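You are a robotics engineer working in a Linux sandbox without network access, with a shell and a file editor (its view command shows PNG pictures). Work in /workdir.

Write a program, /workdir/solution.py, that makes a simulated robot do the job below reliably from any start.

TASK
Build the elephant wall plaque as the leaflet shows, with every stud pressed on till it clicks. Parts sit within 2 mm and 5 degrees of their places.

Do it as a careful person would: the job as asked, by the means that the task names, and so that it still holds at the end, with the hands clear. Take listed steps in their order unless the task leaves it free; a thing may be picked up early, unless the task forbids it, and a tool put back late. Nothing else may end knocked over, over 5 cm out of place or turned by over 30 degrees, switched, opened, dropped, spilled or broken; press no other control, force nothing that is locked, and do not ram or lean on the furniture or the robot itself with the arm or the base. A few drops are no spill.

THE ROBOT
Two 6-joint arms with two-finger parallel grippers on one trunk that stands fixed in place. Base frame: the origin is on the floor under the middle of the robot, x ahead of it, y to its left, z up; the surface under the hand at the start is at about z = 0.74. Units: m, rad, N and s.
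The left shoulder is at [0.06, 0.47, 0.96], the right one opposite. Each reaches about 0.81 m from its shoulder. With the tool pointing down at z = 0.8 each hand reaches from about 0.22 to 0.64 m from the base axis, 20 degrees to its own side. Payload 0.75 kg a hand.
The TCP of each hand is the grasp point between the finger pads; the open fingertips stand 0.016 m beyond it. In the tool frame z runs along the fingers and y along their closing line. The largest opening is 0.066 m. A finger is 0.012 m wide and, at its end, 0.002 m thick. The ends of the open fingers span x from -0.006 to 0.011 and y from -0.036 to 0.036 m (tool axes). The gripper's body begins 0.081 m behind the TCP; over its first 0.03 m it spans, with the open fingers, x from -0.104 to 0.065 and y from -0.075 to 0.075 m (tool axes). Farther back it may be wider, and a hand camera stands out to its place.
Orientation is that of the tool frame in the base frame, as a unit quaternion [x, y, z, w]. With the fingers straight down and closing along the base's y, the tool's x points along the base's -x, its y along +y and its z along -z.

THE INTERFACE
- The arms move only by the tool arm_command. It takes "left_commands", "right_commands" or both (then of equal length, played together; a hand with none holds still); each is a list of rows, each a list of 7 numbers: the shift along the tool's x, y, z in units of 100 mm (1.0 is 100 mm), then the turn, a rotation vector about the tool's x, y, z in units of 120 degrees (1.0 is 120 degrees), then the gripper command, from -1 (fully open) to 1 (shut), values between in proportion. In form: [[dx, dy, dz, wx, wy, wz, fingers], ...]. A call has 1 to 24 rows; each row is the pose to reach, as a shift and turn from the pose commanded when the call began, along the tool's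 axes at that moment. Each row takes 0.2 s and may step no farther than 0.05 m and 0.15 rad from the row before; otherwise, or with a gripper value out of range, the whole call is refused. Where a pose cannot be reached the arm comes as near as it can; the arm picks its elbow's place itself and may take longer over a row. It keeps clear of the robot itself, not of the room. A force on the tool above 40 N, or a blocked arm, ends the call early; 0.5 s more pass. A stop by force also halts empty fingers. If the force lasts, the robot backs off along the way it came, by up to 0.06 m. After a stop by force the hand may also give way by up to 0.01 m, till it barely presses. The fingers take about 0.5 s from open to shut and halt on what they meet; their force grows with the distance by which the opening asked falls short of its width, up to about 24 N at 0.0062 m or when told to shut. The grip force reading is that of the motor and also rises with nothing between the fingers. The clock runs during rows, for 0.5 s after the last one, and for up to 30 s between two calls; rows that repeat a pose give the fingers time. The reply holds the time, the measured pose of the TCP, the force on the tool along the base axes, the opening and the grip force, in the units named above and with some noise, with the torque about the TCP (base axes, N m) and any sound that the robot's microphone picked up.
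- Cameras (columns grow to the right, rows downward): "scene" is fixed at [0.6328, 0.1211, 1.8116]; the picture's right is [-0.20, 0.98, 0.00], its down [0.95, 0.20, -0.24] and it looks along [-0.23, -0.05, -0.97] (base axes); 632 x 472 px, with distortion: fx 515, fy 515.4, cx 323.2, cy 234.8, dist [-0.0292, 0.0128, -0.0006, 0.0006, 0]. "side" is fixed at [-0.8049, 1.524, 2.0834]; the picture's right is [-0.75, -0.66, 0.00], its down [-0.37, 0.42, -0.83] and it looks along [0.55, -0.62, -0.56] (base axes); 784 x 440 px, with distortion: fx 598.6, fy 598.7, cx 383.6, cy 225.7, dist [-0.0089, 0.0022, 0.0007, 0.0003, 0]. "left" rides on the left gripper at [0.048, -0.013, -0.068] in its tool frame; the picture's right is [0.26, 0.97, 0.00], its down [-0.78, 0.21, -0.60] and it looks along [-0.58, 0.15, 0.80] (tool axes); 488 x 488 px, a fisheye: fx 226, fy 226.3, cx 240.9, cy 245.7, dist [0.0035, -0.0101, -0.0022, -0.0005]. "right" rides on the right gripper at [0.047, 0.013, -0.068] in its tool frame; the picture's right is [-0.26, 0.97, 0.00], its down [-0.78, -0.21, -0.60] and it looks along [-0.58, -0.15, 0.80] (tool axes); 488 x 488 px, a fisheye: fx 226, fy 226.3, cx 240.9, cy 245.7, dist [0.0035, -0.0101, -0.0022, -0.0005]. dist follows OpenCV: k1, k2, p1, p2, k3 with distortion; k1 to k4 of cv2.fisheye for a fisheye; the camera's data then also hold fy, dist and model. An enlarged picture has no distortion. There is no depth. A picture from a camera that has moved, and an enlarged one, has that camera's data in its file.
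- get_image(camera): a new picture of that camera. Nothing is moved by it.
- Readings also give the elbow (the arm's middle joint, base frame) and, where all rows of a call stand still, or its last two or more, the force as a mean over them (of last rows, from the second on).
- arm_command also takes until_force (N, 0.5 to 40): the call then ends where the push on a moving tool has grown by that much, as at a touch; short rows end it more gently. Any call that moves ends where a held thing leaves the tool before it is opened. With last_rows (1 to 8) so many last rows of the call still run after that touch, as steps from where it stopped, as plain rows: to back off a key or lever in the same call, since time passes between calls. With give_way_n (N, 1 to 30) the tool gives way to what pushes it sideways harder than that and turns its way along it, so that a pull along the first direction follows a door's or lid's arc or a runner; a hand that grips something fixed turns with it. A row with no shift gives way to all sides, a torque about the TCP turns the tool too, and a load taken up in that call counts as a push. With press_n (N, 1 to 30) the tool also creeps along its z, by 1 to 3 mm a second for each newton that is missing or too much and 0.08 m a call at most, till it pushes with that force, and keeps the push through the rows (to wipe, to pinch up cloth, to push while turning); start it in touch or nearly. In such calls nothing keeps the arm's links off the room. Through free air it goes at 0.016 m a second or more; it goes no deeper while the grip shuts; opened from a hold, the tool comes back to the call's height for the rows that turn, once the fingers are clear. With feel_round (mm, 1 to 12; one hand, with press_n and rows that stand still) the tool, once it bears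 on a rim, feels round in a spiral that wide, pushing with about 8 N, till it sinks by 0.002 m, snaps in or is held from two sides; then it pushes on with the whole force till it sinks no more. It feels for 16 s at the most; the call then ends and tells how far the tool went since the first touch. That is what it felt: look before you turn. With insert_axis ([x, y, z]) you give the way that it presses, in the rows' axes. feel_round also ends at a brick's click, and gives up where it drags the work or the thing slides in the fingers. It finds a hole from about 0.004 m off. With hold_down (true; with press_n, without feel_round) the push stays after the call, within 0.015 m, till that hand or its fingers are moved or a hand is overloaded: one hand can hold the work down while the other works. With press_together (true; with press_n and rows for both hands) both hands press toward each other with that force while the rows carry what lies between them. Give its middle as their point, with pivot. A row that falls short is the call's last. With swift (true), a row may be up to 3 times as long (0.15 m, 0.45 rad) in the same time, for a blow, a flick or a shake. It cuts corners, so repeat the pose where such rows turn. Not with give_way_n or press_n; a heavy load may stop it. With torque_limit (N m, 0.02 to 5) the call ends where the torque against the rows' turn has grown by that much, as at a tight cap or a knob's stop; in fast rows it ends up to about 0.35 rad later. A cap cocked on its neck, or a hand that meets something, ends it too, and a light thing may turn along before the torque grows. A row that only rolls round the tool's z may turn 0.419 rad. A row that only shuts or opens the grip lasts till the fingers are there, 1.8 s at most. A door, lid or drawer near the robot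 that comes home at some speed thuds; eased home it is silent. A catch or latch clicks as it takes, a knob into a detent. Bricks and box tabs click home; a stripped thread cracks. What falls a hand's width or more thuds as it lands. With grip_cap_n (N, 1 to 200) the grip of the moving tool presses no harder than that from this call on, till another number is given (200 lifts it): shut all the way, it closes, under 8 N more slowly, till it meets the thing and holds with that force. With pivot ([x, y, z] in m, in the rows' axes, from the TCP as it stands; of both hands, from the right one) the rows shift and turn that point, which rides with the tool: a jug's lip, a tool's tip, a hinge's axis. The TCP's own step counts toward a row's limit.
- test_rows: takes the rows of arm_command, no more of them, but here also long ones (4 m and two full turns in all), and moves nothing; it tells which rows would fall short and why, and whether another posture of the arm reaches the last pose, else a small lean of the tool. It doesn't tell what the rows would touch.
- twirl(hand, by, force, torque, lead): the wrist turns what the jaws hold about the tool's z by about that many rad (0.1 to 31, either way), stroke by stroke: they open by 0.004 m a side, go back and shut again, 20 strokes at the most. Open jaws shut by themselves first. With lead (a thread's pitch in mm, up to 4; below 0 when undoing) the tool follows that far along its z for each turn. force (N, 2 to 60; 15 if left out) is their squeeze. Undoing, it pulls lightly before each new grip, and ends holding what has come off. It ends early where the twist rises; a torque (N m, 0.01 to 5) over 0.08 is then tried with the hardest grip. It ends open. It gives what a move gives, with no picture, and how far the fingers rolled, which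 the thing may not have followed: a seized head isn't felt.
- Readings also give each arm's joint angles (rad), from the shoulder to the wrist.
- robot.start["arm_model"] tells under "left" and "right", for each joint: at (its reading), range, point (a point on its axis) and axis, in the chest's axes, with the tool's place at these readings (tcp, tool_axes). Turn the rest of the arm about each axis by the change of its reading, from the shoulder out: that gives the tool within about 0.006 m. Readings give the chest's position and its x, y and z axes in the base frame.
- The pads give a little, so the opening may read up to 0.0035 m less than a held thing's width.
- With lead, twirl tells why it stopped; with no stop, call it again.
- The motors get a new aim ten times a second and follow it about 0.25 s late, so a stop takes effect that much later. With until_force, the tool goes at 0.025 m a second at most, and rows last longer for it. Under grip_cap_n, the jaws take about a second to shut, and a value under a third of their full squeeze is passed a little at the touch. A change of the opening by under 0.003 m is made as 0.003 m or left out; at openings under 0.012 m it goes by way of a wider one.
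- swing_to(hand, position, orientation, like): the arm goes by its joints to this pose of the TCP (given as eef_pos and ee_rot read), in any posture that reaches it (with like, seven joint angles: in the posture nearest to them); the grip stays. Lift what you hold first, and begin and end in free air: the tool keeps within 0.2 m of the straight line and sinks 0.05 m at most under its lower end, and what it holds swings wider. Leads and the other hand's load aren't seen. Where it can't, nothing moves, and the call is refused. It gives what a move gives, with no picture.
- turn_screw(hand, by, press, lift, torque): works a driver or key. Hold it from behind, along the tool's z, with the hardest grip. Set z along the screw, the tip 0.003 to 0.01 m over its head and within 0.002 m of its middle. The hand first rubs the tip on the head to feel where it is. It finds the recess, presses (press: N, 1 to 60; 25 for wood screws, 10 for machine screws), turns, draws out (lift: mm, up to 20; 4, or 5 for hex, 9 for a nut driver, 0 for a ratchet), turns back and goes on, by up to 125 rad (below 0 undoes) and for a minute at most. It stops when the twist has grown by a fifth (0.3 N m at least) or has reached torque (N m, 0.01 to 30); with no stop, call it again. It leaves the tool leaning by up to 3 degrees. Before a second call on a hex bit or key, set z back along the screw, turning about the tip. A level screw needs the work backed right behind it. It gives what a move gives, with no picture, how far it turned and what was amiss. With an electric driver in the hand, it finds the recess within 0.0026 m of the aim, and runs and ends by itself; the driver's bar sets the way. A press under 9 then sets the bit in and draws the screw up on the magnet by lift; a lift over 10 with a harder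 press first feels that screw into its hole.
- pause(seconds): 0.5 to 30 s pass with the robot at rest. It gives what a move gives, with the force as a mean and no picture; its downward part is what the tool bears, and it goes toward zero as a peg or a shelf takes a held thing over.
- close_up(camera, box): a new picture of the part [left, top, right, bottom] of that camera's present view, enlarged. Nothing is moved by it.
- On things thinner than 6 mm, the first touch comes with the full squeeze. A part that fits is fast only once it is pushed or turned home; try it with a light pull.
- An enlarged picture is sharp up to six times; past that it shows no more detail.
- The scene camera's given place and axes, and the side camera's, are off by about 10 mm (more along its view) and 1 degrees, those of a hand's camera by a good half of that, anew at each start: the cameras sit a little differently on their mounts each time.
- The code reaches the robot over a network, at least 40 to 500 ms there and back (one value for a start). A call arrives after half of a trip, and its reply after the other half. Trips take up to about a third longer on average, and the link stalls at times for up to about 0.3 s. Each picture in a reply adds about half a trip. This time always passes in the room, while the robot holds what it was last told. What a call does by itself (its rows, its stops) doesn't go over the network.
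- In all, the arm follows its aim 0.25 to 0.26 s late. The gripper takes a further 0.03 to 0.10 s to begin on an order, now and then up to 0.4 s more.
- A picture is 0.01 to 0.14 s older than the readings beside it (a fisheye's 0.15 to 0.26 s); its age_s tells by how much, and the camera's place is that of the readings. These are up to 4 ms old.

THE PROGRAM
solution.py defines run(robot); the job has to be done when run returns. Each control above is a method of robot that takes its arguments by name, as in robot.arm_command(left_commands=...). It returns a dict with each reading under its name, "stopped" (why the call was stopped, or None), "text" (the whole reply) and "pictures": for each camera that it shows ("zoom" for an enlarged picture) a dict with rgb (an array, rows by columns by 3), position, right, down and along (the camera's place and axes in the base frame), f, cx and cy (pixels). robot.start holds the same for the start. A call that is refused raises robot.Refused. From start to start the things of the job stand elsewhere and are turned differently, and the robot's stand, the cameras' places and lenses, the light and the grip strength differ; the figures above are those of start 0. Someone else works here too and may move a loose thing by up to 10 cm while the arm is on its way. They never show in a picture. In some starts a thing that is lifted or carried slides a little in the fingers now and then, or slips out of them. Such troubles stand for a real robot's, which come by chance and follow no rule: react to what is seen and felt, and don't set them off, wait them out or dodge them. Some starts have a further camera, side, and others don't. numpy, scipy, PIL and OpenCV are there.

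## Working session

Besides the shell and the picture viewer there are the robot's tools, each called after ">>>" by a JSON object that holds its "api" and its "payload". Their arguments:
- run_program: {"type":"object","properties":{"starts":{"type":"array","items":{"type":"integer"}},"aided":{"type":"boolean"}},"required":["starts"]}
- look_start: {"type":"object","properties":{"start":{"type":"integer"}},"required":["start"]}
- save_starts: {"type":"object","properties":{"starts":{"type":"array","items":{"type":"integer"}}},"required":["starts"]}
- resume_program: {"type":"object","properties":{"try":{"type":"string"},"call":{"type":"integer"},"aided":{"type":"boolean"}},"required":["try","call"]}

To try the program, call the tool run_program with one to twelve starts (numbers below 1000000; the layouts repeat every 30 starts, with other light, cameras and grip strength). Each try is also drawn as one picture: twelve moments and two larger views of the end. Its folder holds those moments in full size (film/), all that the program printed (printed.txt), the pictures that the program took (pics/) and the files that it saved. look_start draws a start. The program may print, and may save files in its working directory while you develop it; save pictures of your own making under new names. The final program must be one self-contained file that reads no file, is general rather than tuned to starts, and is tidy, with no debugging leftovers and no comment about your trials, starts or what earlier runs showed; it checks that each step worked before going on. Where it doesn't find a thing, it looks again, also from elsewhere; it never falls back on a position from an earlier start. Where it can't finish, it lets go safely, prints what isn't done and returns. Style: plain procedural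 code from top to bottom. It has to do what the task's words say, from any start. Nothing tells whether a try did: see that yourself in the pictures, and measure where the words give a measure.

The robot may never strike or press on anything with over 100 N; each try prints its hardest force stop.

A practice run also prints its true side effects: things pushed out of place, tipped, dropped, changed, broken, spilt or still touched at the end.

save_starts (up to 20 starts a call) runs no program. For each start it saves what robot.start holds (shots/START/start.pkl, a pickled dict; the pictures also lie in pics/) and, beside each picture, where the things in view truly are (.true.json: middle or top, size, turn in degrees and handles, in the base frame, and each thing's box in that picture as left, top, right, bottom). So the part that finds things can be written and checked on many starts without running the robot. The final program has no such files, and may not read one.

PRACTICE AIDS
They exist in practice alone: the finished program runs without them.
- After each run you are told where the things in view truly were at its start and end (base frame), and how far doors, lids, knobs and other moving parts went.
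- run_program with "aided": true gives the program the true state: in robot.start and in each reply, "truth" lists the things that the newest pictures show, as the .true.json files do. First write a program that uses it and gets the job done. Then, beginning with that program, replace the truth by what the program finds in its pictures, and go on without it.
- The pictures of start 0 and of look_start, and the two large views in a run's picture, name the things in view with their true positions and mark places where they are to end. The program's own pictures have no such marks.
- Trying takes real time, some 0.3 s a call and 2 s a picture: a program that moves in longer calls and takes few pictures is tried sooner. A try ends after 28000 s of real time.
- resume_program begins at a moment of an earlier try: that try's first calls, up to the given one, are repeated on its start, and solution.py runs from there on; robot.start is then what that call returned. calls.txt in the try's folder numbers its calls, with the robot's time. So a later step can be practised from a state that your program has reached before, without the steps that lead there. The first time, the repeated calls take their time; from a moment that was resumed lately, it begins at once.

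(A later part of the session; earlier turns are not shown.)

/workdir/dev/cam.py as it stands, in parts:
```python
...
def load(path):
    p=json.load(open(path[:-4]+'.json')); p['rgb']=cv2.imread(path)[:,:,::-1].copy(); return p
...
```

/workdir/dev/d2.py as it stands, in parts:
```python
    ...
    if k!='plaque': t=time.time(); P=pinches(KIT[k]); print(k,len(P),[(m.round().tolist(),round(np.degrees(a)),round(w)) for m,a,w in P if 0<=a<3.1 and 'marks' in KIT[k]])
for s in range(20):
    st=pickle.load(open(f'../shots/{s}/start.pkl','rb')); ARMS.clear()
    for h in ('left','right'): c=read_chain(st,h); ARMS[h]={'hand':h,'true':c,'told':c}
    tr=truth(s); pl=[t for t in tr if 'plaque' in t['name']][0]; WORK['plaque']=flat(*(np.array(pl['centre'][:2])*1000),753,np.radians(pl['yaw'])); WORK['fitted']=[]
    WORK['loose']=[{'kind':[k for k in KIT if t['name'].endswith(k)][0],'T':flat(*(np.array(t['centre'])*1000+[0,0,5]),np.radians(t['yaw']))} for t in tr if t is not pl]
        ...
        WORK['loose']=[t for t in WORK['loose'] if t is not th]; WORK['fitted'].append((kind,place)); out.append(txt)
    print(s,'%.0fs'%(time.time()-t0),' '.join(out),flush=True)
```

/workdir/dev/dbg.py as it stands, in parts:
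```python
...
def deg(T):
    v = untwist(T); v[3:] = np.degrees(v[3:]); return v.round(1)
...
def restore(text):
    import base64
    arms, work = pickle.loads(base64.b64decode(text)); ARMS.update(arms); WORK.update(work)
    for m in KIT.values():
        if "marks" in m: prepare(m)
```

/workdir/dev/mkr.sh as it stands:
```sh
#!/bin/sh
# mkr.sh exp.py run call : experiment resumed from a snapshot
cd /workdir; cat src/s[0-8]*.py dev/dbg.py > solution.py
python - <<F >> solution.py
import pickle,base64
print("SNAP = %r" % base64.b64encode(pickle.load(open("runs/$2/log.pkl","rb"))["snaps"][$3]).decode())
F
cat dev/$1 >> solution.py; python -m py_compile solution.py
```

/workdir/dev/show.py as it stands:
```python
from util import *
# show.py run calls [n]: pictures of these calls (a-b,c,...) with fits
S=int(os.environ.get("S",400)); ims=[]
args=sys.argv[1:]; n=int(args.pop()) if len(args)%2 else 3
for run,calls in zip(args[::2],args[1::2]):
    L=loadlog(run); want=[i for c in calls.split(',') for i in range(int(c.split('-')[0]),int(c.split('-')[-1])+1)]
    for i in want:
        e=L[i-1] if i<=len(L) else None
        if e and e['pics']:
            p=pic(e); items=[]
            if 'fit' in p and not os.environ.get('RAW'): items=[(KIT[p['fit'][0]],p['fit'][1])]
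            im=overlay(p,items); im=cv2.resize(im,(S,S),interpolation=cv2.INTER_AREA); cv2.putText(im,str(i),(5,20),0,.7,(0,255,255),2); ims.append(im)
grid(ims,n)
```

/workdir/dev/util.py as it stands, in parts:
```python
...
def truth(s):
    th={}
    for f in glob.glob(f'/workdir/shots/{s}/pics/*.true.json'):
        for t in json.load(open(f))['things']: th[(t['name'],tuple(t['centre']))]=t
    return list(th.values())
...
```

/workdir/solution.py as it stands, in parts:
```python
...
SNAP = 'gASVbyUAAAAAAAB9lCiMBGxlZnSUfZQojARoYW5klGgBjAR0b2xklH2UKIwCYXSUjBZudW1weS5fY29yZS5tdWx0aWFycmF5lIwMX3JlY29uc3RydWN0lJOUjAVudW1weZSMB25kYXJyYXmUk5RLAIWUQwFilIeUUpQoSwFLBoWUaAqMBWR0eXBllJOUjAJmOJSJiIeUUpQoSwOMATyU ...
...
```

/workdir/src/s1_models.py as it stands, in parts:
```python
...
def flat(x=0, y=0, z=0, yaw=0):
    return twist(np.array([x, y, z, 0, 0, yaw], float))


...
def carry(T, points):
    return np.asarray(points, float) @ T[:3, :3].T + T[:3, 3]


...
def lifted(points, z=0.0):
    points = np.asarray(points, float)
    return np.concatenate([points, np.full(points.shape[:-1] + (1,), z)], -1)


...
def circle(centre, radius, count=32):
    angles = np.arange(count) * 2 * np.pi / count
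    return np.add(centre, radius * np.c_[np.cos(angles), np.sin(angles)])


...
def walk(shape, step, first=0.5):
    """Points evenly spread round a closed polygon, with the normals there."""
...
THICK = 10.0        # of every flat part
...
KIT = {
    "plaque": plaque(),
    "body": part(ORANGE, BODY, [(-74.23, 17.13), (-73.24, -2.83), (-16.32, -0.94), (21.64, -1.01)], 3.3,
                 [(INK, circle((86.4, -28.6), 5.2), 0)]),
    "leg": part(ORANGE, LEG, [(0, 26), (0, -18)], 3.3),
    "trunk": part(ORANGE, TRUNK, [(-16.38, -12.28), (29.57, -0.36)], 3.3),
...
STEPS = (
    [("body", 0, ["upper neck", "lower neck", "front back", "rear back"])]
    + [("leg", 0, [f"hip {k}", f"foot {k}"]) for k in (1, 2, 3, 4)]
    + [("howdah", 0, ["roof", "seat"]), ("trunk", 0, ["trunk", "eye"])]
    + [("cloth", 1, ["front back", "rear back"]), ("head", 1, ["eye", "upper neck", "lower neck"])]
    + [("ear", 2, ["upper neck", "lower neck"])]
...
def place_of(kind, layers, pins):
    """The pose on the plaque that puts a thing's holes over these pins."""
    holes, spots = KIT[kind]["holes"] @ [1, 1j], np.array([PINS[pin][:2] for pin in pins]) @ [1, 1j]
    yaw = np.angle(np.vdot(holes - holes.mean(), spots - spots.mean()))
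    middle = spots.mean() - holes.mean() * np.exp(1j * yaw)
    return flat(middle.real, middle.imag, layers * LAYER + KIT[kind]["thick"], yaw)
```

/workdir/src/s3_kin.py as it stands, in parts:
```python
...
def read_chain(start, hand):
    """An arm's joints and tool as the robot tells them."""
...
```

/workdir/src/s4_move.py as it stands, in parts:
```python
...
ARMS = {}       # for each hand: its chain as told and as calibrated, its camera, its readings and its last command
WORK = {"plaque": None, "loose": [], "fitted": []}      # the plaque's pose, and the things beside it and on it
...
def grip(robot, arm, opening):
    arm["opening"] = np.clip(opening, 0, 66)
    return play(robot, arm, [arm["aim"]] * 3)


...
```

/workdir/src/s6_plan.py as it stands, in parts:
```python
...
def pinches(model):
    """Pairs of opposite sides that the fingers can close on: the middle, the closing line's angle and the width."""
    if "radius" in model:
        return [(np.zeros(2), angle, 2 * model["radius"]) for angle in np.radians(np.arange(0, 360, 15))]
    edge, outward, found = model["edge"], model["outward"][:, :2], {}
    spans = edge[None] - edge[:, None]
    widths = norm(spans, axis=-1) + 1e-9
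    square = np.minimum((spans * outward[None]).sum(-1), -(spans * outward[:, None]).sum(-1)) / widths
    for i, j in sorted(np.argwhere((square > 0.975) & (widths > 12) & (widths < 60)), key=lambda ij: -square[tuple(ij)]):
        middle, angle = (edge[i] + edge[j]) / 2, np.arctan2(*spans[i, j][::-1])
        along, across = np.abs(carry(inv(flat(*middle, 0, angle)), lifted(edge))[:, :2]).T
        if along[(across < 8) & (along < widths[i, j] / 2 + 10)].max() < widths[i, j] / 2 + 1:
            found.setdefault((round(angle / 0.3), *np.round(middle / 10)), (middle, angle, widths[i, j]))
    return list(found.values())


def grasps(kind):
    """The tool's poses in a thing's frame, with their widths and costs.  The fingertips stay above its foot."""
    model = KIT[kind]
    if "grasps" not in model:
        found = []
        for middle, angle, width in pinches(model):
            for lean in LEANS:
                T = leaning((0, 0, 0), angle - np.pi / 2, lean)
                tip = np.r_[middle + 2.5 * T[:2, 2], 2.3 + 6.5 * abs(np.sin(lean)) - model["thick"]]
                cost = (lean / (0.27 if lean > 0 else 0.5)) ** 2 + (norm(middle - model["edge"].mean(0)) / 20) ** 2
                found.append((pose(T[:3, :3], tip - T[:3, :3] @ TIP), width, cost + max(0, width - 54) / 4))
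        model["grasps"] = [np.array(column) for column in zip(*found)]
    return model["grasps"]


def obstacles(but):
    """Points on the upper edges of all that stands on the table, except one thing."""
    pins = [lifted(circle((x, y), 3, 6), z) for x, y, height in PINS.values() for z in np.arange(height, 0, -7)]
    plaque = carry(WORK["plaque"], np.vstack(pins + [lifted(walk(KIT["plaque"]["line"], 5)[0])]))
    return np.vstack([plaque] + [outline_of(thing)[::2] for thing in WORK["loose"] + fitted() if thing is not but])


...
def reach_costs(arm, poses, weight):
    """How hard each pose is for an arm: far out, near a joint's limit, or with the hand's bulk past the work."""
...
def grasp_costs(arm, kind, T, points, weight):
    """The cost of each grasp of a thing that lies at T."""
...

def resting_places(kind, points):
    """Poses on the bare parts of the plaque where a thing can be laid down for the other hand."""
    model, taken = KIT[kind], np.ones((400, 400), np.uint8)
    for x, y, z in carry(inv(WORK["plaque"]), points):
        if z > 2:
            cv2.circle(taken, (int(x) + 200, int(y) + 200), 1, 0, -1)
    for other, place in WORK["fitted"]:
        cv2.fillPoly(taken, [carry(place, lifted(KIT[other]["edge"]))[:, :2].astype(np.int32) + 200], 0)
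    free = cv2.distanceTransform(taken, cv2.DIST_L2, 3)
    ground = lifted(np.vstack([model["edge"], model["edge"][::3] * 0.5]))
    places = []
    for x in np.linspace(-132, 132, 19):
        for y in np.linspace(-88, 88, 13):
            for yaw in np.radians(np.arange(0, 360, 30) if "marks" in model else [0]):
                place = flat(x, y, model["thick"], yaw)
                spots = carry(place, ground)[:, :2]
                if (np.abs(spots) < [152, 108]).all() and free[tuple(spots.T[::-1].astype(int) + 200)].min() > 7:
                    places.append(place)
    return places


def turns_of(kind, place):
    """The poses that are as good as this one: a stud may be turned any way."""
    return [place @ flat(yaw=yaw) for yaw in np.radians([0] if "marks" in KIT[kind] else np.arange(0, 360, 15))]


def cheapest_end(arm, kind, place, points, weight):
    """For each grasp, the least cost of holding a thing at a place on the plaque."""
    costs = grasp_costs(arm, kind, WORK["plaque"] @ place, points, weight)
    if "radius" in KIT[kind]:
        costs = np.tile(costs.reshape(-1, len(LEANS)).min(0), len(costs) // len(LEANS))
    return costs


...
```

```bash
cd /workdir
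cd dev && cat > d3.py <<'E'
from util import *
for k in KIT:
    if k!='plaque' and 'marks' in KIT[k]: P=pinches(KIT[k]); print(k,len(P),[(*m.round().astype(int).tolist(),round(np.degrees(a)),round(w)) for m,a,w in P if 0<=a<3.1])
for s,kind in ((4,'howdah'),(5,'howdah'),(13,'howdah'),(17,'howdah'),(16,'leg')):
    st=pickle.load(open(f'../shots/{s}/start.pkl','rb')); ARMS.clear()
    for h in ('left','right'): c=read_chain(st,h); ARMS[h]={'hand':h,'true':c,'told':c}
    tr=truth(s); pl=[t for t in tr if 'plaque' in t['name']][0]; WORK['plaque']=flat(*(np.array(pl['centre'][:2])*1000),753,np.radians(pl['yaw']))
    WORK['loose']=[{'kind':[k for k in KIT if t['name'].endswith(k)][0],'T':flat(*(np.array(t['centre'])*1000+[0,0,5]),np.radians(t['yaw']))} for t in tr if t is not pl]
    n=5 if kind=='howdah' else 4
    WORK['fitted']=[(k,place_of(k,l,p)) for k,l,p in STEPS[:n]]; place=place_of(*STEPS[n])
    th=[t for t in WORK['loose'] if t['kind']==kind][0]; pts=obstacles(th)
    print(s,deg(WORK['plaque']),deg(th['T']),'goal',deg(WORK['plaque']@place))
    for h,arm in ARMS.items():
        print('  ',h,'take',np.isfinite(grasp_costs(arm,kind,th['T'],pts,.3)).sum(),'give',np.isfinite(cheapest_end(arm,kind,place,pts,1)).sum(),'reach only',np.isfinite(reach_costs(arm,WORK['plaque']@place@grasps(kind)[0],1)).sum(), 'dist',norm((WORK['plaque']@place)[:2,3]-arm['true']['points'][1,:2]).round())
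    R=resting_places(kind,pts); print('  rests',len(R), sorted({tuple((WORK['plaque']@r)[:2,3].round(-1).astype(int).tolist()) for r in R})[:40])
E
python d3.py
```

```text
body 30 [(-9, 2, 91, 56), (-5, 2, 91, 56), (5, 2, 87, 55), (-39, 1, 94, 55), (-47, 0, 94, 54), (57, -12, 28, 55), (-9, 2, 95, 56), (-5, 2, 95, 56), (38, 2, 84, 55), (-40, 1, 97, 55), (-46, 0, 97, 54), (34, 2, 92, 56), (55, -8, 36, 56), (32, 3, 96, 57), (36, 2, 96, 56)]
leg 20 [(0, 25, 2, 24), (0, -12, 176, 21), (0, 23, 2, 23), (0, 13, 2, 23), (0, 3, 2, 22), (0, 26, 177, 24), (0, -18, 177, 21), (0, 24, 177, 24), (0, 14, 177, 23), (0, 4, 177, 22)]
trunk 22 [(18, -21, 137, 26), (27, -7, 152, 24), (28, -5, 152, 24), (-18, -2, 6, 17), (25, -11, 147, 25), (-18, -5, 13, 18), (23, -14, 142, 25), (-19, 16, 6, 16), (25, -10, 142, 25), (-18, -3, 12, 18)]
howdah 8 []
head 31 [(0, -2, 16, 57), (-4, 0, 93, 60), (-5, 0, 95, 60), (-3, 0, 95, 60), (0, -2, 8, 58), (-5, 0, 91, 60), (0, -1, 27, 58), (1, -7, 10, 57), (-2, 6, 16, 56), (1, -6, 8, 57), (0, -1, 44, 59), (2, -6, 27, 57), (-1, 5, 6, 57), (3, -1, 76, 60), (-6, 1, 70, 60)]
cloth 36 [(-23, 0, 90, 44), (-13, 0, 90, 44), (-3, 0, 90, 44), (5, 0, 90, 44), (15, 0, 90, 44), (0, -8, 0, 60), (0, -4, 0, 59), (0, 6, 0, 58), (0, 16, 0, 57), (-21, 0, 95, 44), (-11, 0, 95, 44), (-3, 0, 95, 44), (5, 0, 95, 44), (15, 0, 95, 44), (25, 0, 96, 44), (-25, 0, 85, 44)]
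ear 17 [(0, 3, 3, 39), (0, 3, 16, 40), (0, 6, 0, 39), (0, 5, 171, 40), (0, 7, 10, 39), (-2, 0, 90, 54), (0, 7, 177, 39), (-3, 0, 101, 54), (0, 6, 163, 40), (1, 1, 27, 41)]
4 [473. 103. 753.   0.   0. -85.] [ 537. -149.  755.   -0.   -0.  -94.] goal [540.7  69.8 763.    0.    0.  -85. ]
   left take 0 give 7 reach only 22 dist 625.0
   right take 39 give 0 reach only 0 dist 723.0
  rests 352 [(390, 180), (390, 200), (390, 210), (400, 210), (410, 170), (410, 190), (410, 200), (420, 170), (420, 190), (420, 200), (420, 220), (430, 200), (430, 220), (440, 170), (440, 190), (450, 190), (450, 200), (510, 210), (520, 200), (520, 210), (520, 220), (530, 180), (540, -10), (540, 10), (540, 120), (540, 140), (540, 150), (540, 170), (540, 180), (540, 200), (540, 210), (540, 230), (550, 20), (550, 40), (550, 110), (560, -10), (560, 10)]
5 [470. 121. 753.   0.   0. -73.] [ 609. -114.  755.   -0.   -0. -110.] goal [543.1 102.6 763.    0.    0.  -73. ]
   left take 0 give 9 reach only 28 dist 607.0
   right take 4 give 0 reach only 0 dist 749.0
  rests 351 [(370, 180), (370, 200), (370, 210), (380, 200), (380, 220), (390, 170), (390, 190), (390, 220), (400, 190), (400, 210), (410, 180), (410, 210), (410, 220), (420, 180), (420, 200), (430, 200), (430, 210), (480, 230), (490, 250), (500, 210), (500, 220), (500, 240), (510, 230), (510, 240), (510, 250), (520, 200), (520, 210), (530, 170), (530, 180), (540, 140), (540, 160), (560, 30), (560, 40), (560, 70), (570, 30), (570, 40), (570, 60)]
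13 [461. 124. 753.   0.   0. -78.] [ 555. -122.  755.    0.    0.  -86.] goal [532.2  99.3 763.    0.    0.  -78. ]
   left take 0 give 10 reach only 30 dist 600.0
   right take 30 give 0 reach only 0 dist 739.0
  rests 349 [(360, 220), (370, 190), (370, 210), (380, 210), (380, 230), (390, 180), (390, 200), (390, 230), (400, 190), (400, 200), (400, 220), (410, 200), (410, 220), (410, 230), (420, 190), (430, 210), (430, 220), (480, 230), (490, 250), (500, 210), (500, 220), (500, 240), (510, 230), (510, 240), (510, 250), (520, 180), (520, 200), (520, 210), (530, 140), (530, 150), (530, 170), (540, 20), (540, 40), (550, 40), (550, 50), (550, 70), (560, 20)]
17 [473.  67. 753.   0.   0. -77.] [ 608. -182.  755.    0.    0.  -90.] goal [544.6  43.5 763.    0.    0.  -77. ]
   left take 0 give 0 reach only 6 dist 646.0
   right take 28 give 0 reach only 0 dist 706.0
  rests 352 [(380, 140), (380, 150), (380, 160), (390, 150), (390, 170), (400, 130), (400, 140), (400, 170), (410, 130), (410, 140), (410, 160), (420, 150), (420, 160), (420, 170), (430, 130), (440, 150), (440, 160), (490, 180), (500, 190), (510, 150), (510, 170), (510, 180), (520, 170), (520, 180), (520, 200), (530, 130), (530, 140), (530, 150), (540, 80), (540, 100), (540, 110), (550, -20), (560, -30), (560, 0), (560, 10), (570, -30), (570, -20)]
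16 [501.  37. 753.   0.   0.  -6.] [ 379. -164.  755.    0.    0.   58.] goal [592.2 -18.4 763.    0.    0.    4. ]
   left take 0 give 0 reach only 0 dist 722.0
   right take 160 give 0 reach only 0 dist 698.0
  rests 271 [(360, -10), (370, 10), (370, 20), (380, -20), (380, -10), (380, 10), (380, 20), (380, 30), (380, 110), (390, -40), (390, -30), (390, -10), (390, 0), (390, 90), (390, 110), (390, 120), (400, 20), (400, 30), (410, -30), (410, -10), (410, 0), (410, 20), (410, 30), (410, 110), (410, 120), (410, 140), (420, -10), (420, 0), (420, 60), (420, 100), (420, 120), (420, 130), (430, 20), (430, 100), (440, 120), (440, 130), (450, 100), (450, 120), (450, 130), (460, 100)]
```

```bash
cd /workdir && python - <<'E'
s=open('src/s6_plan.py').read()
a=s.index('def resting_places'); b=s.index('def turns_of')
s=s[:a]+'''def resting_places(kind, points):
    """Poses on the plaque, or on its first layer of parts, where a thing can be laid down for another grip."""
    model, places = KIT[kind], []
    heights = np.full((400, 400), -9, np.float32)
    for shape, place in [(KIT["plaque"]["line"], flat())] + [(KIT[other]["edge"], at) for other, at in WORK["fitted"]]:
        cv2.fillPoly(heights, [np.round(carry(place, lifted(shape))[:, :2]).astype(np.int32) + 200], place[2, 3])
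    for x, y, z in sorted(carry(inv(WORK["plaque"]), points).tolist(), key=lambda point: point[2]):
        if z > heights[tuple(np.clip([round(y) + 200, round(x) + 200], 0, 399))] + 2:
            cv2.circle(heights, (round(x) + 200, round(y) + 200), 1, z, -1)
    middle = model["edge"].mean(0)
    ground = lifted(np.vstack([(model["edge"][::2] - middle) * share + middle for share in (1, 0.7, 0.35)]))
    for level in (0, THICK):
        free = cv2.distanceTransform((heights < level + 1).astype(np.uint8), cv2.DIST_L2, 3)
        firm = cv2.erode((heights > level - 1).astype(np.uint8), np.ones((5, 5)))
        for x in np.linspace(-132, 132, 19):
            for y in np.linspace(-88, 88, 13):
                for yaw in np.radians(np.arange(0, 360, 30) if "marks" in model else [0]):
                    place = flat(x, y, level + model["thick"], yaw)
                    spots = tuple(np.clip(carry(place, ground)[:, 1::-1].T + 200, 0, 399).astype(int))
                    borne = firm[spots] > 0
                    if (borne.mean() > (0.5 if "marks" in model else 0.97) and free[spots].min() > 7
                            and norm(ground[borne, :2].mean(0) - middle) < 4):
                        places.append(place)
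    return places


'''+s[b:]
s=s.replace('''    edge, outward, found = model["edge"], model["outward"][:, :2], {}
''','''    (edge, outward), found = walk(model["edge"], 1.0), {}
    outward = np.roll(outward, 1, 0) + outward + np.roll(outward, -1, 0)
    outward /= norm(outward, axis=1)[:, None]
''')
s=s.replace('''cost = (lean / (0.27 if lean > 0 else 0.5)) ** 2 + (norm(middle - model["edge"].mean(0)) / 20) ** 2''','''lever = (middle - model["holes"].mean(0)) @ [np.sin(angle), -np.cos(angle)]
                cost = (lean / (0.27 if lean > 0 else 0.5)) ** 2 + (lever / 14) ** 2''')
open('src/s6_plan.py','w').write(s)
s=open('dev/d2.py').read()
s=s.replace("for s in range(20):","SH=float(sys.argv[1])\nfor s in (map(int,sys.argv[2].split(',')) if len(sys.argv)>2 else range(20)):").replace("WORK['fitted']=[]","WORK['fitted']=[]; x0=WORK['plaque'][0,3]; WORK['plaque'][0,3]-=np.clip(x0-400,0,SH)")
s=s.replace("print(s,'%.0fs'","print(s,WORK['plaque'][:2,3].round(),'%.0fs'").replace("for k in KIT:\n","for k in KIT if SHOW else []:\n").replace("from util import *","from util import *\nSHOW=0")
open('dev/d2.py','w').write(s)
E
cd dev; sed -i 's/if 0<=a<3.1/if -0.1<=a<3.0/' d3.py; python d3.py | head -7; (python d2.py 0 > /tmp/p0.txt &  python d2.py 45 > /tmp/p45.txt; wait); cat /tmp/p0.txt; echo; cat /tmp/p45.txt
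```

```text
body 44 [(-7, 2, 90, 56), (-5, 2, 90, 56), (-75, 2, 100, 46), (47, -2, 58, 53), (-72, 2, 89, 46), (-75, 2, 99, 46), (46, -2, 60, 53), (42, 0, 71, 53), (34, 2, 104, 58), (54, -7, 37, 56), (-40, 1, 94, 55), (-43, 0, 103, 55), (-8, 2, 95, 56), (-4, 2, 95, 56), (-45, 0, 95, 54), (40, 1, 78, 54), (55, -9, 34, 56), (5, 2, 84, 56), (34, 2, 93, 56), (-45, 0, 93, 54), (52, -5, 46, 54), (35, 2, 95, 56)]
leg 24 [(1, -9, -1, 21), (0, 25, 1, 24), (0, 24, 1, 23), (0, 14, 1, 23), (0, 4, 1, 22), (-2, -33, 6, 27), (0, -15, -1, 21), (-1, -31, 160, 25), (0, 22, 9, 24)]
trunk 16 [(17, -21, 137, 26), (-19, 12, 1, 16), (27, -7, 151, 24), (28, -5, 151, 24), (-18, -1, 4, 17), (24, -12, 146, 25), (25, -10, 146, 25), (28, -5, 146, 24), (-18, -4, 11, 18)]
howdah 31 [(0, -11, 0, 46), (0, -15, 0, 46), (0, 0, 90, 52), (0, 0, 0, 50), (-1, -11, 148, 54), (1, -11, 32, 54), (2, -7, 137, 53), (2, 0, 95, 52), (5, -5, 126, 53), (5, -5, 129, 53), (-6, -4, 54, 53), (-10, 0, 65, 56), (5, -5, 127, 53), (5, -5, 128, 53), (-5, -5, 50, 53)]
head 34 [(0, -2, 17, 57), (-4, 0, 93, 60), (-5, 0, 95, 60), (-5, 0, 94, 60), (-5, 0, 96, 60), (0, -1, 8, 58), (0, 0, 29, 58), (2, -5, 22, 57), (0, -1, 43, 59), (-2, 5, 16, 56), (1, -5, 8, 57), (2, -5, 27, 57), (-1, 5, 9, 57), (-6, 1, 77, 60), (5, 1, 93, 58), (-3, 6, 27, 56), (5, 1, 95, 58)]
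cloth 37 [(-21, 0, 90, 44), (-14, 0, 90, 44), (-4, 0, 90, 44), (6, 0, 90, 44), (16, 0, 90, 44), (0, -8, 0, 60), (0, -4, 0, 59), (0, 6, 0, 58), (0, 16, 0, 57), (-18, 0, 96, 44), (-14, 0, 96, 44), (-4, 0, 96, 44), (17, 0, 96, 44), (6, 0, 96, 44), (25, 0, 94, 44), (-25, 0, 88, 43)]
ear 20 [(0, 3, 4, 39), (-3, 0, 97, 55), (0, 5, 4, 39), (-2, 0, 93, 55), (0, 3, 14, 39), (0, 5, 10, 39), (0, 5, 162, 40), (0, 5, 161, 41), (0, 1, 27, 41)]
0 [438. 108.] 13s L-9:0 R-9L-9:0 R-9L-9:0 R-9L-17:0 R0:3 R-17L-25:1 L0:0 L-25:2 L0:1 L0:0 R-9L-9:0 R-25:2 R-25:1 R-17:0 R-9L-9:0 R-9L-9:0 R-9L-25:1 R-9L-17:0 R-25:3 R-9L-9:0
1 [391. 117.] 16s L0:0 R-9L-9:0 R-9L-9:0 R-9L-9:0 R-9L-9:0 R-17L0:0 L9:1 L-17:1 L0:1 L-25:4 R-9L-9:0 R-9L-9:0 R-9L-9:0 R-9L-9:0 R-17:1 R-25:2 R-25:3 R-9L-9:0 R-9L-9:0 R-25:1
2 [352.  57.] 2s L-17:1 R-25:3 R-9:1 R0:0 R0:0 R-25:2 L0:0 L-25:1 L0:1 L0:1 R-25:1 R-17:0 R-9:0 R0:0 R-9L-9:0 R-25:3 R-25:1 R-25:1 R-17:0 R-25:4
3 [397.  86.] 9s L-9:0 R-9L0:0 R-9L0:0 R0:3 R0:1 R-17L-25:1 L0:0 L-25:1 L0:1 L-25:1 R-25:3 R-25:1 R-17:0 R-9:0 R0L-9:0 R0L-9:0 R-25:2 R-25:2 R-25:1 R0L-9:0
4 [473. 103.] 11s L-17:1 R-17L-9:0 R-9L-17:1 R-25:3 R-9:3 R-17L-25:3 L0:0 L30:6 L-9:1 L-9:0 R-9L-17:1 R-25:3 R-25:1 R-25:1 R-9L-17:1 R-9L-17:1 R-9L-25:2 R-9L-17:1 R-25:4 R-9L-17:1
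5 [470. 121.] 13s L-9:0 R-17L-9:0 R-9L-17:1 R-17:5 R-9:4 R-25L-25:2 L0:0 L30L-17:1 L0:1 L-17:2 R-9L-17:1 R-25:3 R-25:2 R-25:1 R-17L-17:1 R-9L-17:1 R-9L-25:1 R-9L-17:1 R-9L-25:1 R-9L-17:1
6 [371. 124.] 14s L0:0 R0L0:0 R0L0:0 R0L0:0 R-9:2 R-17L-9:0 L0:0 L0:0 L0:1 L-25:1 R0L0:0 R-25:2 R-25:1 R-17:0 L30:5 R-9L0:0 R-25:3 R-25:3 R-25:1 R0L0:0
7 [476. 110.] 21s L-9:1 R-17L-17:1 R-17L-9:0 R-17L0:0 R-17L0:0 R-17L-17:0 XXX L30:6 L-25:2 L-25:1 R-9L-9:0 R-9L0:0 R-9L0:0 R-9L0:0 R-9L-25:3 R-9L-25:1 R-25:2 R-9L-9:0 R-9L-9:0 R-9L-25:1
8 [426. 100.] 9s L-17:1 R-9L-9:0 R-9L-9:0 R-9:3 R0:2 R-17L-25:1 L0:0 L-25:1 L0:1 L-9:2 R-25:3 R-25:2 R-25:1 R-17:0 L30:5 R0L-17:0 R0L-25:1 R-25:4 R-25:2 R0L-17:0
9 [360. 166.] 16s L-9:0 L0:1 R-9L0:0 R-9L0:0 R-9L0:0 R17:5 L0:0 L-25:1 L0:1 L0:0 R-9L0:0 R-9L0:0 R-9L0:0 R-9L0:0 L-25:2 L-25:1 R-25:1 R-9L0:0 R-25:4 R-9L0:0
10 [442.   6.] 5s L-25:2 R-9L-17:0 R-9:2 R0:1 R0:0 R-25:2 L-9:1 L-25:4 L-17:2 L-25:1 R-25:1 R-17:0 R-9:0 R0:0 R-17L-17:0 R-25:3 R-25:1 R-25:1 R-17:0 R-9L-25:1
11 [352.  55.] 2s L-17:1 R-25:3 R-17:1 R0:0 R0:0 R-17:3 L0:0 L-9:2 L0:1 L-17:3 R-25:1 R-9:0 R-9:0 R0:0 R-9L-9:0 R-25:3 R-25:1 R-25:1 R-17:1 R-25:4
12 [386.  53.] 6s L-17:1 R9:1 R-17:1 R9:2 R30:4 R0L-9:0 L0:0 L-25:2 L0:1 L0:1 R-9:0 R-17:0 R-17:1 R-25:1 R-25:1 R-25:2 R0L-9:0 R-25:2 R-25:2 R-25:4
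13 [461. 124.] 13s L-9:0 R-9L-17:1 R-9L-17:1 R-9L-17:1 R-9:4 R-25L-25:2 L0:0 L-25:1 L0:1 L-9:0 R-9L-17:1 R-25:3 R-25:2 R-25:1 R-9L-17:1 R-9L-17:1 R-9L-25:1 R-9L-17:1 R-9L-25:1 R-9L-17:1
14 [390. 177.] 20s L-9:0 L9:3 R-9L0:0 R-9L0:0 R-9L0:0 R-17L0:0 L0:0 L-25:1 L0:1 L-9:0 R-17L-9:0 R-17L0:0 R-17L0:0 R-17L0:0 R-25:1 L-25:2 R-17L0:0 R-17L0:0 R-17L0:0 R-25:3
15 [409.  81.] 17s L-9:0 R0L-17:1 R-9L-9:0 R0L-9:0 R-9L0:0 R-17L0:0 L9:2 L-25:3 L-17:1 L0:2 R-25:4 R0L-17:0 R-9L-9:0 R-9L-9:0 R-17:0 R-25:1 R-25:3 R-25:4 R-9L-9:0 R-17:1
16 [501.  37.] 12s L-25:2 R-25:2 R-17:4 R24:10 XXX R-17L-25:3 L-9:0 L-25:3 L-17:1 L-25:2 R-25:1 R-25:2 R-25:3 R30:7 R-25:2 R-25:4 R-9L-25:1 R-9L-25:2 R-9L-25:3 R-25:5
17 [473.  67.] 9s L-17:1 R-9L-17:1 R-25:3 R17:3 R-9:1 R-25L30:8 L0:0 L-25:2 L-9:1 L-17:0 R-25:2 R-25:1 R-25:1 R-17:0 R-25L0:0 R-9L-25:1 R-9L-25:3 R-25:4 R-25:3 R-9L-25:1
18 [469.  57.] 19s L-25:1 R-9L-25:2 R-9L-25:1 R-9L-25:1 R0L-17:1 R-17L-9:0 L-9R-17:1 L30:8 L-25:2 L-25:1 R-9L-25:2 R-9L-25:1 R-9L-25:1 R-9L-17:0 R-17:0 R-25:1 R-25:3 R-9L-17:0 R-17L-9:0 R-25:1
19 [366. 116.] 9s L-9:0 L-17:3 R0L0:0 R-17:3 R-25:1 R-9L-9:0 L0:0 L-25:1 L0:1 L-9:0 R-25:4 R-25:2 R-17:1 R-9:0 L-25:2 R0L0:0 R-25:3 R-25:2 R-25:1 R0L0:0

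0 [400. 108.] 11s L-9:0 R0L-9:0 R0L-9:0 R-9:3 R0:2 R-17L-17:1 L0:0 L-25:2 L0:1 L0:0 R-25:4 R-25:1 R-17:1 R-17:0 R0L-9:0 R0L-9:0 R-9L-17:0 R-25:3 R-25:2 R0L-9:0
1 [391. 117.] 16s L0:0 R-9L-9:0 R-9L-9:0 R-9L-9:0 R-9L-9:0 R-17L0:0 L9:1 L-17:1 L0:1 L-25:4 R-9L-9:0 R-9L-9:0 R-9L-9:0 R-9L-9:0 R-17:1 R-25:2 R-25:3 R-9L-9:0 R-9L-9:0 R-25:1
2 [352.  57.] 2s L-17:1 R-25:3 R-9:1 R0:0 R0:0 R-25:2 L0:0 L-25:1 L0:1 L0:1 R-25:1 R-17:0 R-9:0 R0:0 R-9L-9:0 R-25:3 R-25:1 R-25:1 R-17:0 R-25:4
3 [397.  86.] 9s L-9:0 R-9L0:0 R-9L0:0 R0:3 R0:1 R-17L-25:1 L0:0 L-25:1 L0:1 L-25:1 R-25:3 R-25:1 R-17:0 R-9:0 R0L-9:0 R0L-9:0 R-25:2 R-25:2 R-25:1 R0L-9:0
4 [428. 103.] 11s L-9:0 R-9L-9:0 R-9L-9:0 R-25:2 R-9:1 R-17L-25:1 L0:0 L30:5 L0:1 L-9:0 R-25:4 R-25:2 R-25:1 R-17:0 R-9L-17:0 R-9L-17:0 R0L-25:1 R-25:4 R-25:2 R0L-17:0
5 [425. 121.] 11s L0:0 R-9L-17:0 R-25:5 R-17:3 R-9:2 R-25L-17:1 L0:0 L30L-9:0 L0:1 L-25:1 R-25:4 R-25:2 R-25:1 R-17:1 R-17L-17:1 R-9L-17:1 R-17L-17:1 R-17L-17:1 R-25:4 R-9L-17:1
6 [371. 124.] 14s L0:0 R0L0:0 R0L0:0 R0L0:0 R-9:2 R-17L-9:0 L0:0 L0:0 L0:1 L-25:1 R0L0:0 R-25:2 R-25:1 R-17:0 L30:5 R-9L0:0 R-25:3 R-25:3 R-25:1 R0L0:0
7 [431. 110.] 23s L-9:0 R-9L-9:0 R-9L0:0 R-9L0:0 R-9L0:0 R-17L-9:0 L-9:3 L30:6 L-17:1 L-25:1 R-9L0:0 R-9L0:0 R-9L0:0 R-9L0:0 R-9L-25:1 R-9L-17:0 R-25:1 R-25:4 R-25:3 R-9L-25:1
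8 [400. 100.] 7s L-17:1 R-9L0:0 R-25:4 R-9:2 R0:2 R-9L-17:1 L0:0 L-25:1 L0:1 L-17:2 R-25:3 R-25:1 R-17:1 R-9:0 L30:5 R0L-9:0 R-25:4 R-25:3 R-25:1 R0L-9:0
9 [360. 166.] 16s L-9:0 L0:1 R-9L0:0 R-9L0:0 R-9L0:0 R17:5 L0:0 L-25:1 L0:1 L0:0 R-9L0:0 R-9L0:0 R-9L0:0 R-9L0:0 L-25:2 L-25:1 R-25:1 R-9L0:0 R-25:4 R-9L0:0
10 [400.   6.] 2s L-17:1 R-9:3 R-9:1 R0:0 R0:0 R-25:1 L-9:0 L-25:3 L-17:1 L-25:1 R-17:1 R-9:0 R0:0 R0:0 R-17L-9:0 R-25:2 R-17:1 R-17:0 R-9:0 R-25:3
11 [352.  55.] 2s L-17:1 R-25:3 R-17:1 R0:0 R0:0 R-17:3 L0:0 L-9:2 L0:1 L-17:3 R-25:1 R-9:0 R-9:0 R0:0 R-9L-9:0 R-25:3 R-25:1 R-25:1 R-17:1 R-25:4
12 [386.  53.] 6s L-17:1 R9:1 R-17:1 R9:2 R30:4 R0L-9:0 L0:0 L-25:2 L0:1 L0:1 R-9:0 R-17:0 R-17:1 R-25:1 R-25:1 R-25:2 R0L-9:0 R-25:2 R-25:2 R-25:4
13 [416. 124.] 12s L0:0 R-9L-9:0 R-9L-9:0 R-17:4 R-9:2 R-25L-17:1 L0:0 L-17:1 L0:1 L-17:1 R-9L-9:0 R-25:2 R-25:1 R-17:1 R-9L-9:0 R-9L-9:0 R-17L-17:0 R-9L-9:0 R-25:3 R-9L-9:0
14 [390. 177.] 20s L-9:0 L9:3 R-9L0:0 R-9L0:0 R-9L0:0 R-17L0:0 L0:0 L-25:1 L0:1 L-9:0 R-17L-9:0 R-17L0:0 R-17L0:0 R-17L0:0 R-25:1 L-25:2 R-17L0:0 R-17L0:0 R-17L0:0 R-25:3
15 [400.  81.] 17s L-9:0 R0L-17:1 R-9L-9:0 R0L-9:0 R-9L0:0 R-17L0:0 L-17:1 L-25:3 L-9:1 L0:2 R-25:3 R0L-17:0 R-9L-9:0 R-9L-9:0 R-9:0 R-25:1 R-25:2 R-25:3 R-9L-9:0 R-17:1
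16 [456.  37.] 11s L-25:1 R-25:1 R-17:2 R0R-25:3 R30:11 R-17L-25:2 L0:0 L-25:1 L-9:1 L-25:2 R-17:0 R-25:1 R-25:1 R-25:3 R-25:1 R-25:2 R0L-17:1 R-25:3 R0L-25:2 R-25:3
17 [428.  67.] 8s L-9:1 R-25:5 R-17:2 R-9:1 R-9:0 R-17L-25:3 L0:0 L-25:1 L0:1 L-25:1 R-25:2 R-25:1 R-17:0 R-9:0 R-17L-17:0 R-17L-17:0 R0L-25:1 R-25:2 R-25:1 R-17L-17:0
18 [424.  57.] 19s L-9:1 R-9L-25:1 R-9L-17:1 R-9L-9:0 R0L-9:0 R-17L0:0 L9:4 L30:8 L-17:2 L-25:1 R-25:3 R-17L-17:1 R-17L-17:0 R-17L-9:0 R-17:0 R-25:1 R-25:2 R-25:3 R-17L-9:0 R-17:1
19 [366. 116.] 9s L-9:0 L-17:3 R0L0:0 R-17:3 R-25:1 R-9L-9:0 L0:0 L-25:1 L0:1 L-9:0 R-25:4 R-25:2 R-17:1 R-9:0 L-25:2 R0L0:0 R-25:3 R-25:2 R-25:1 R0L0:0
```

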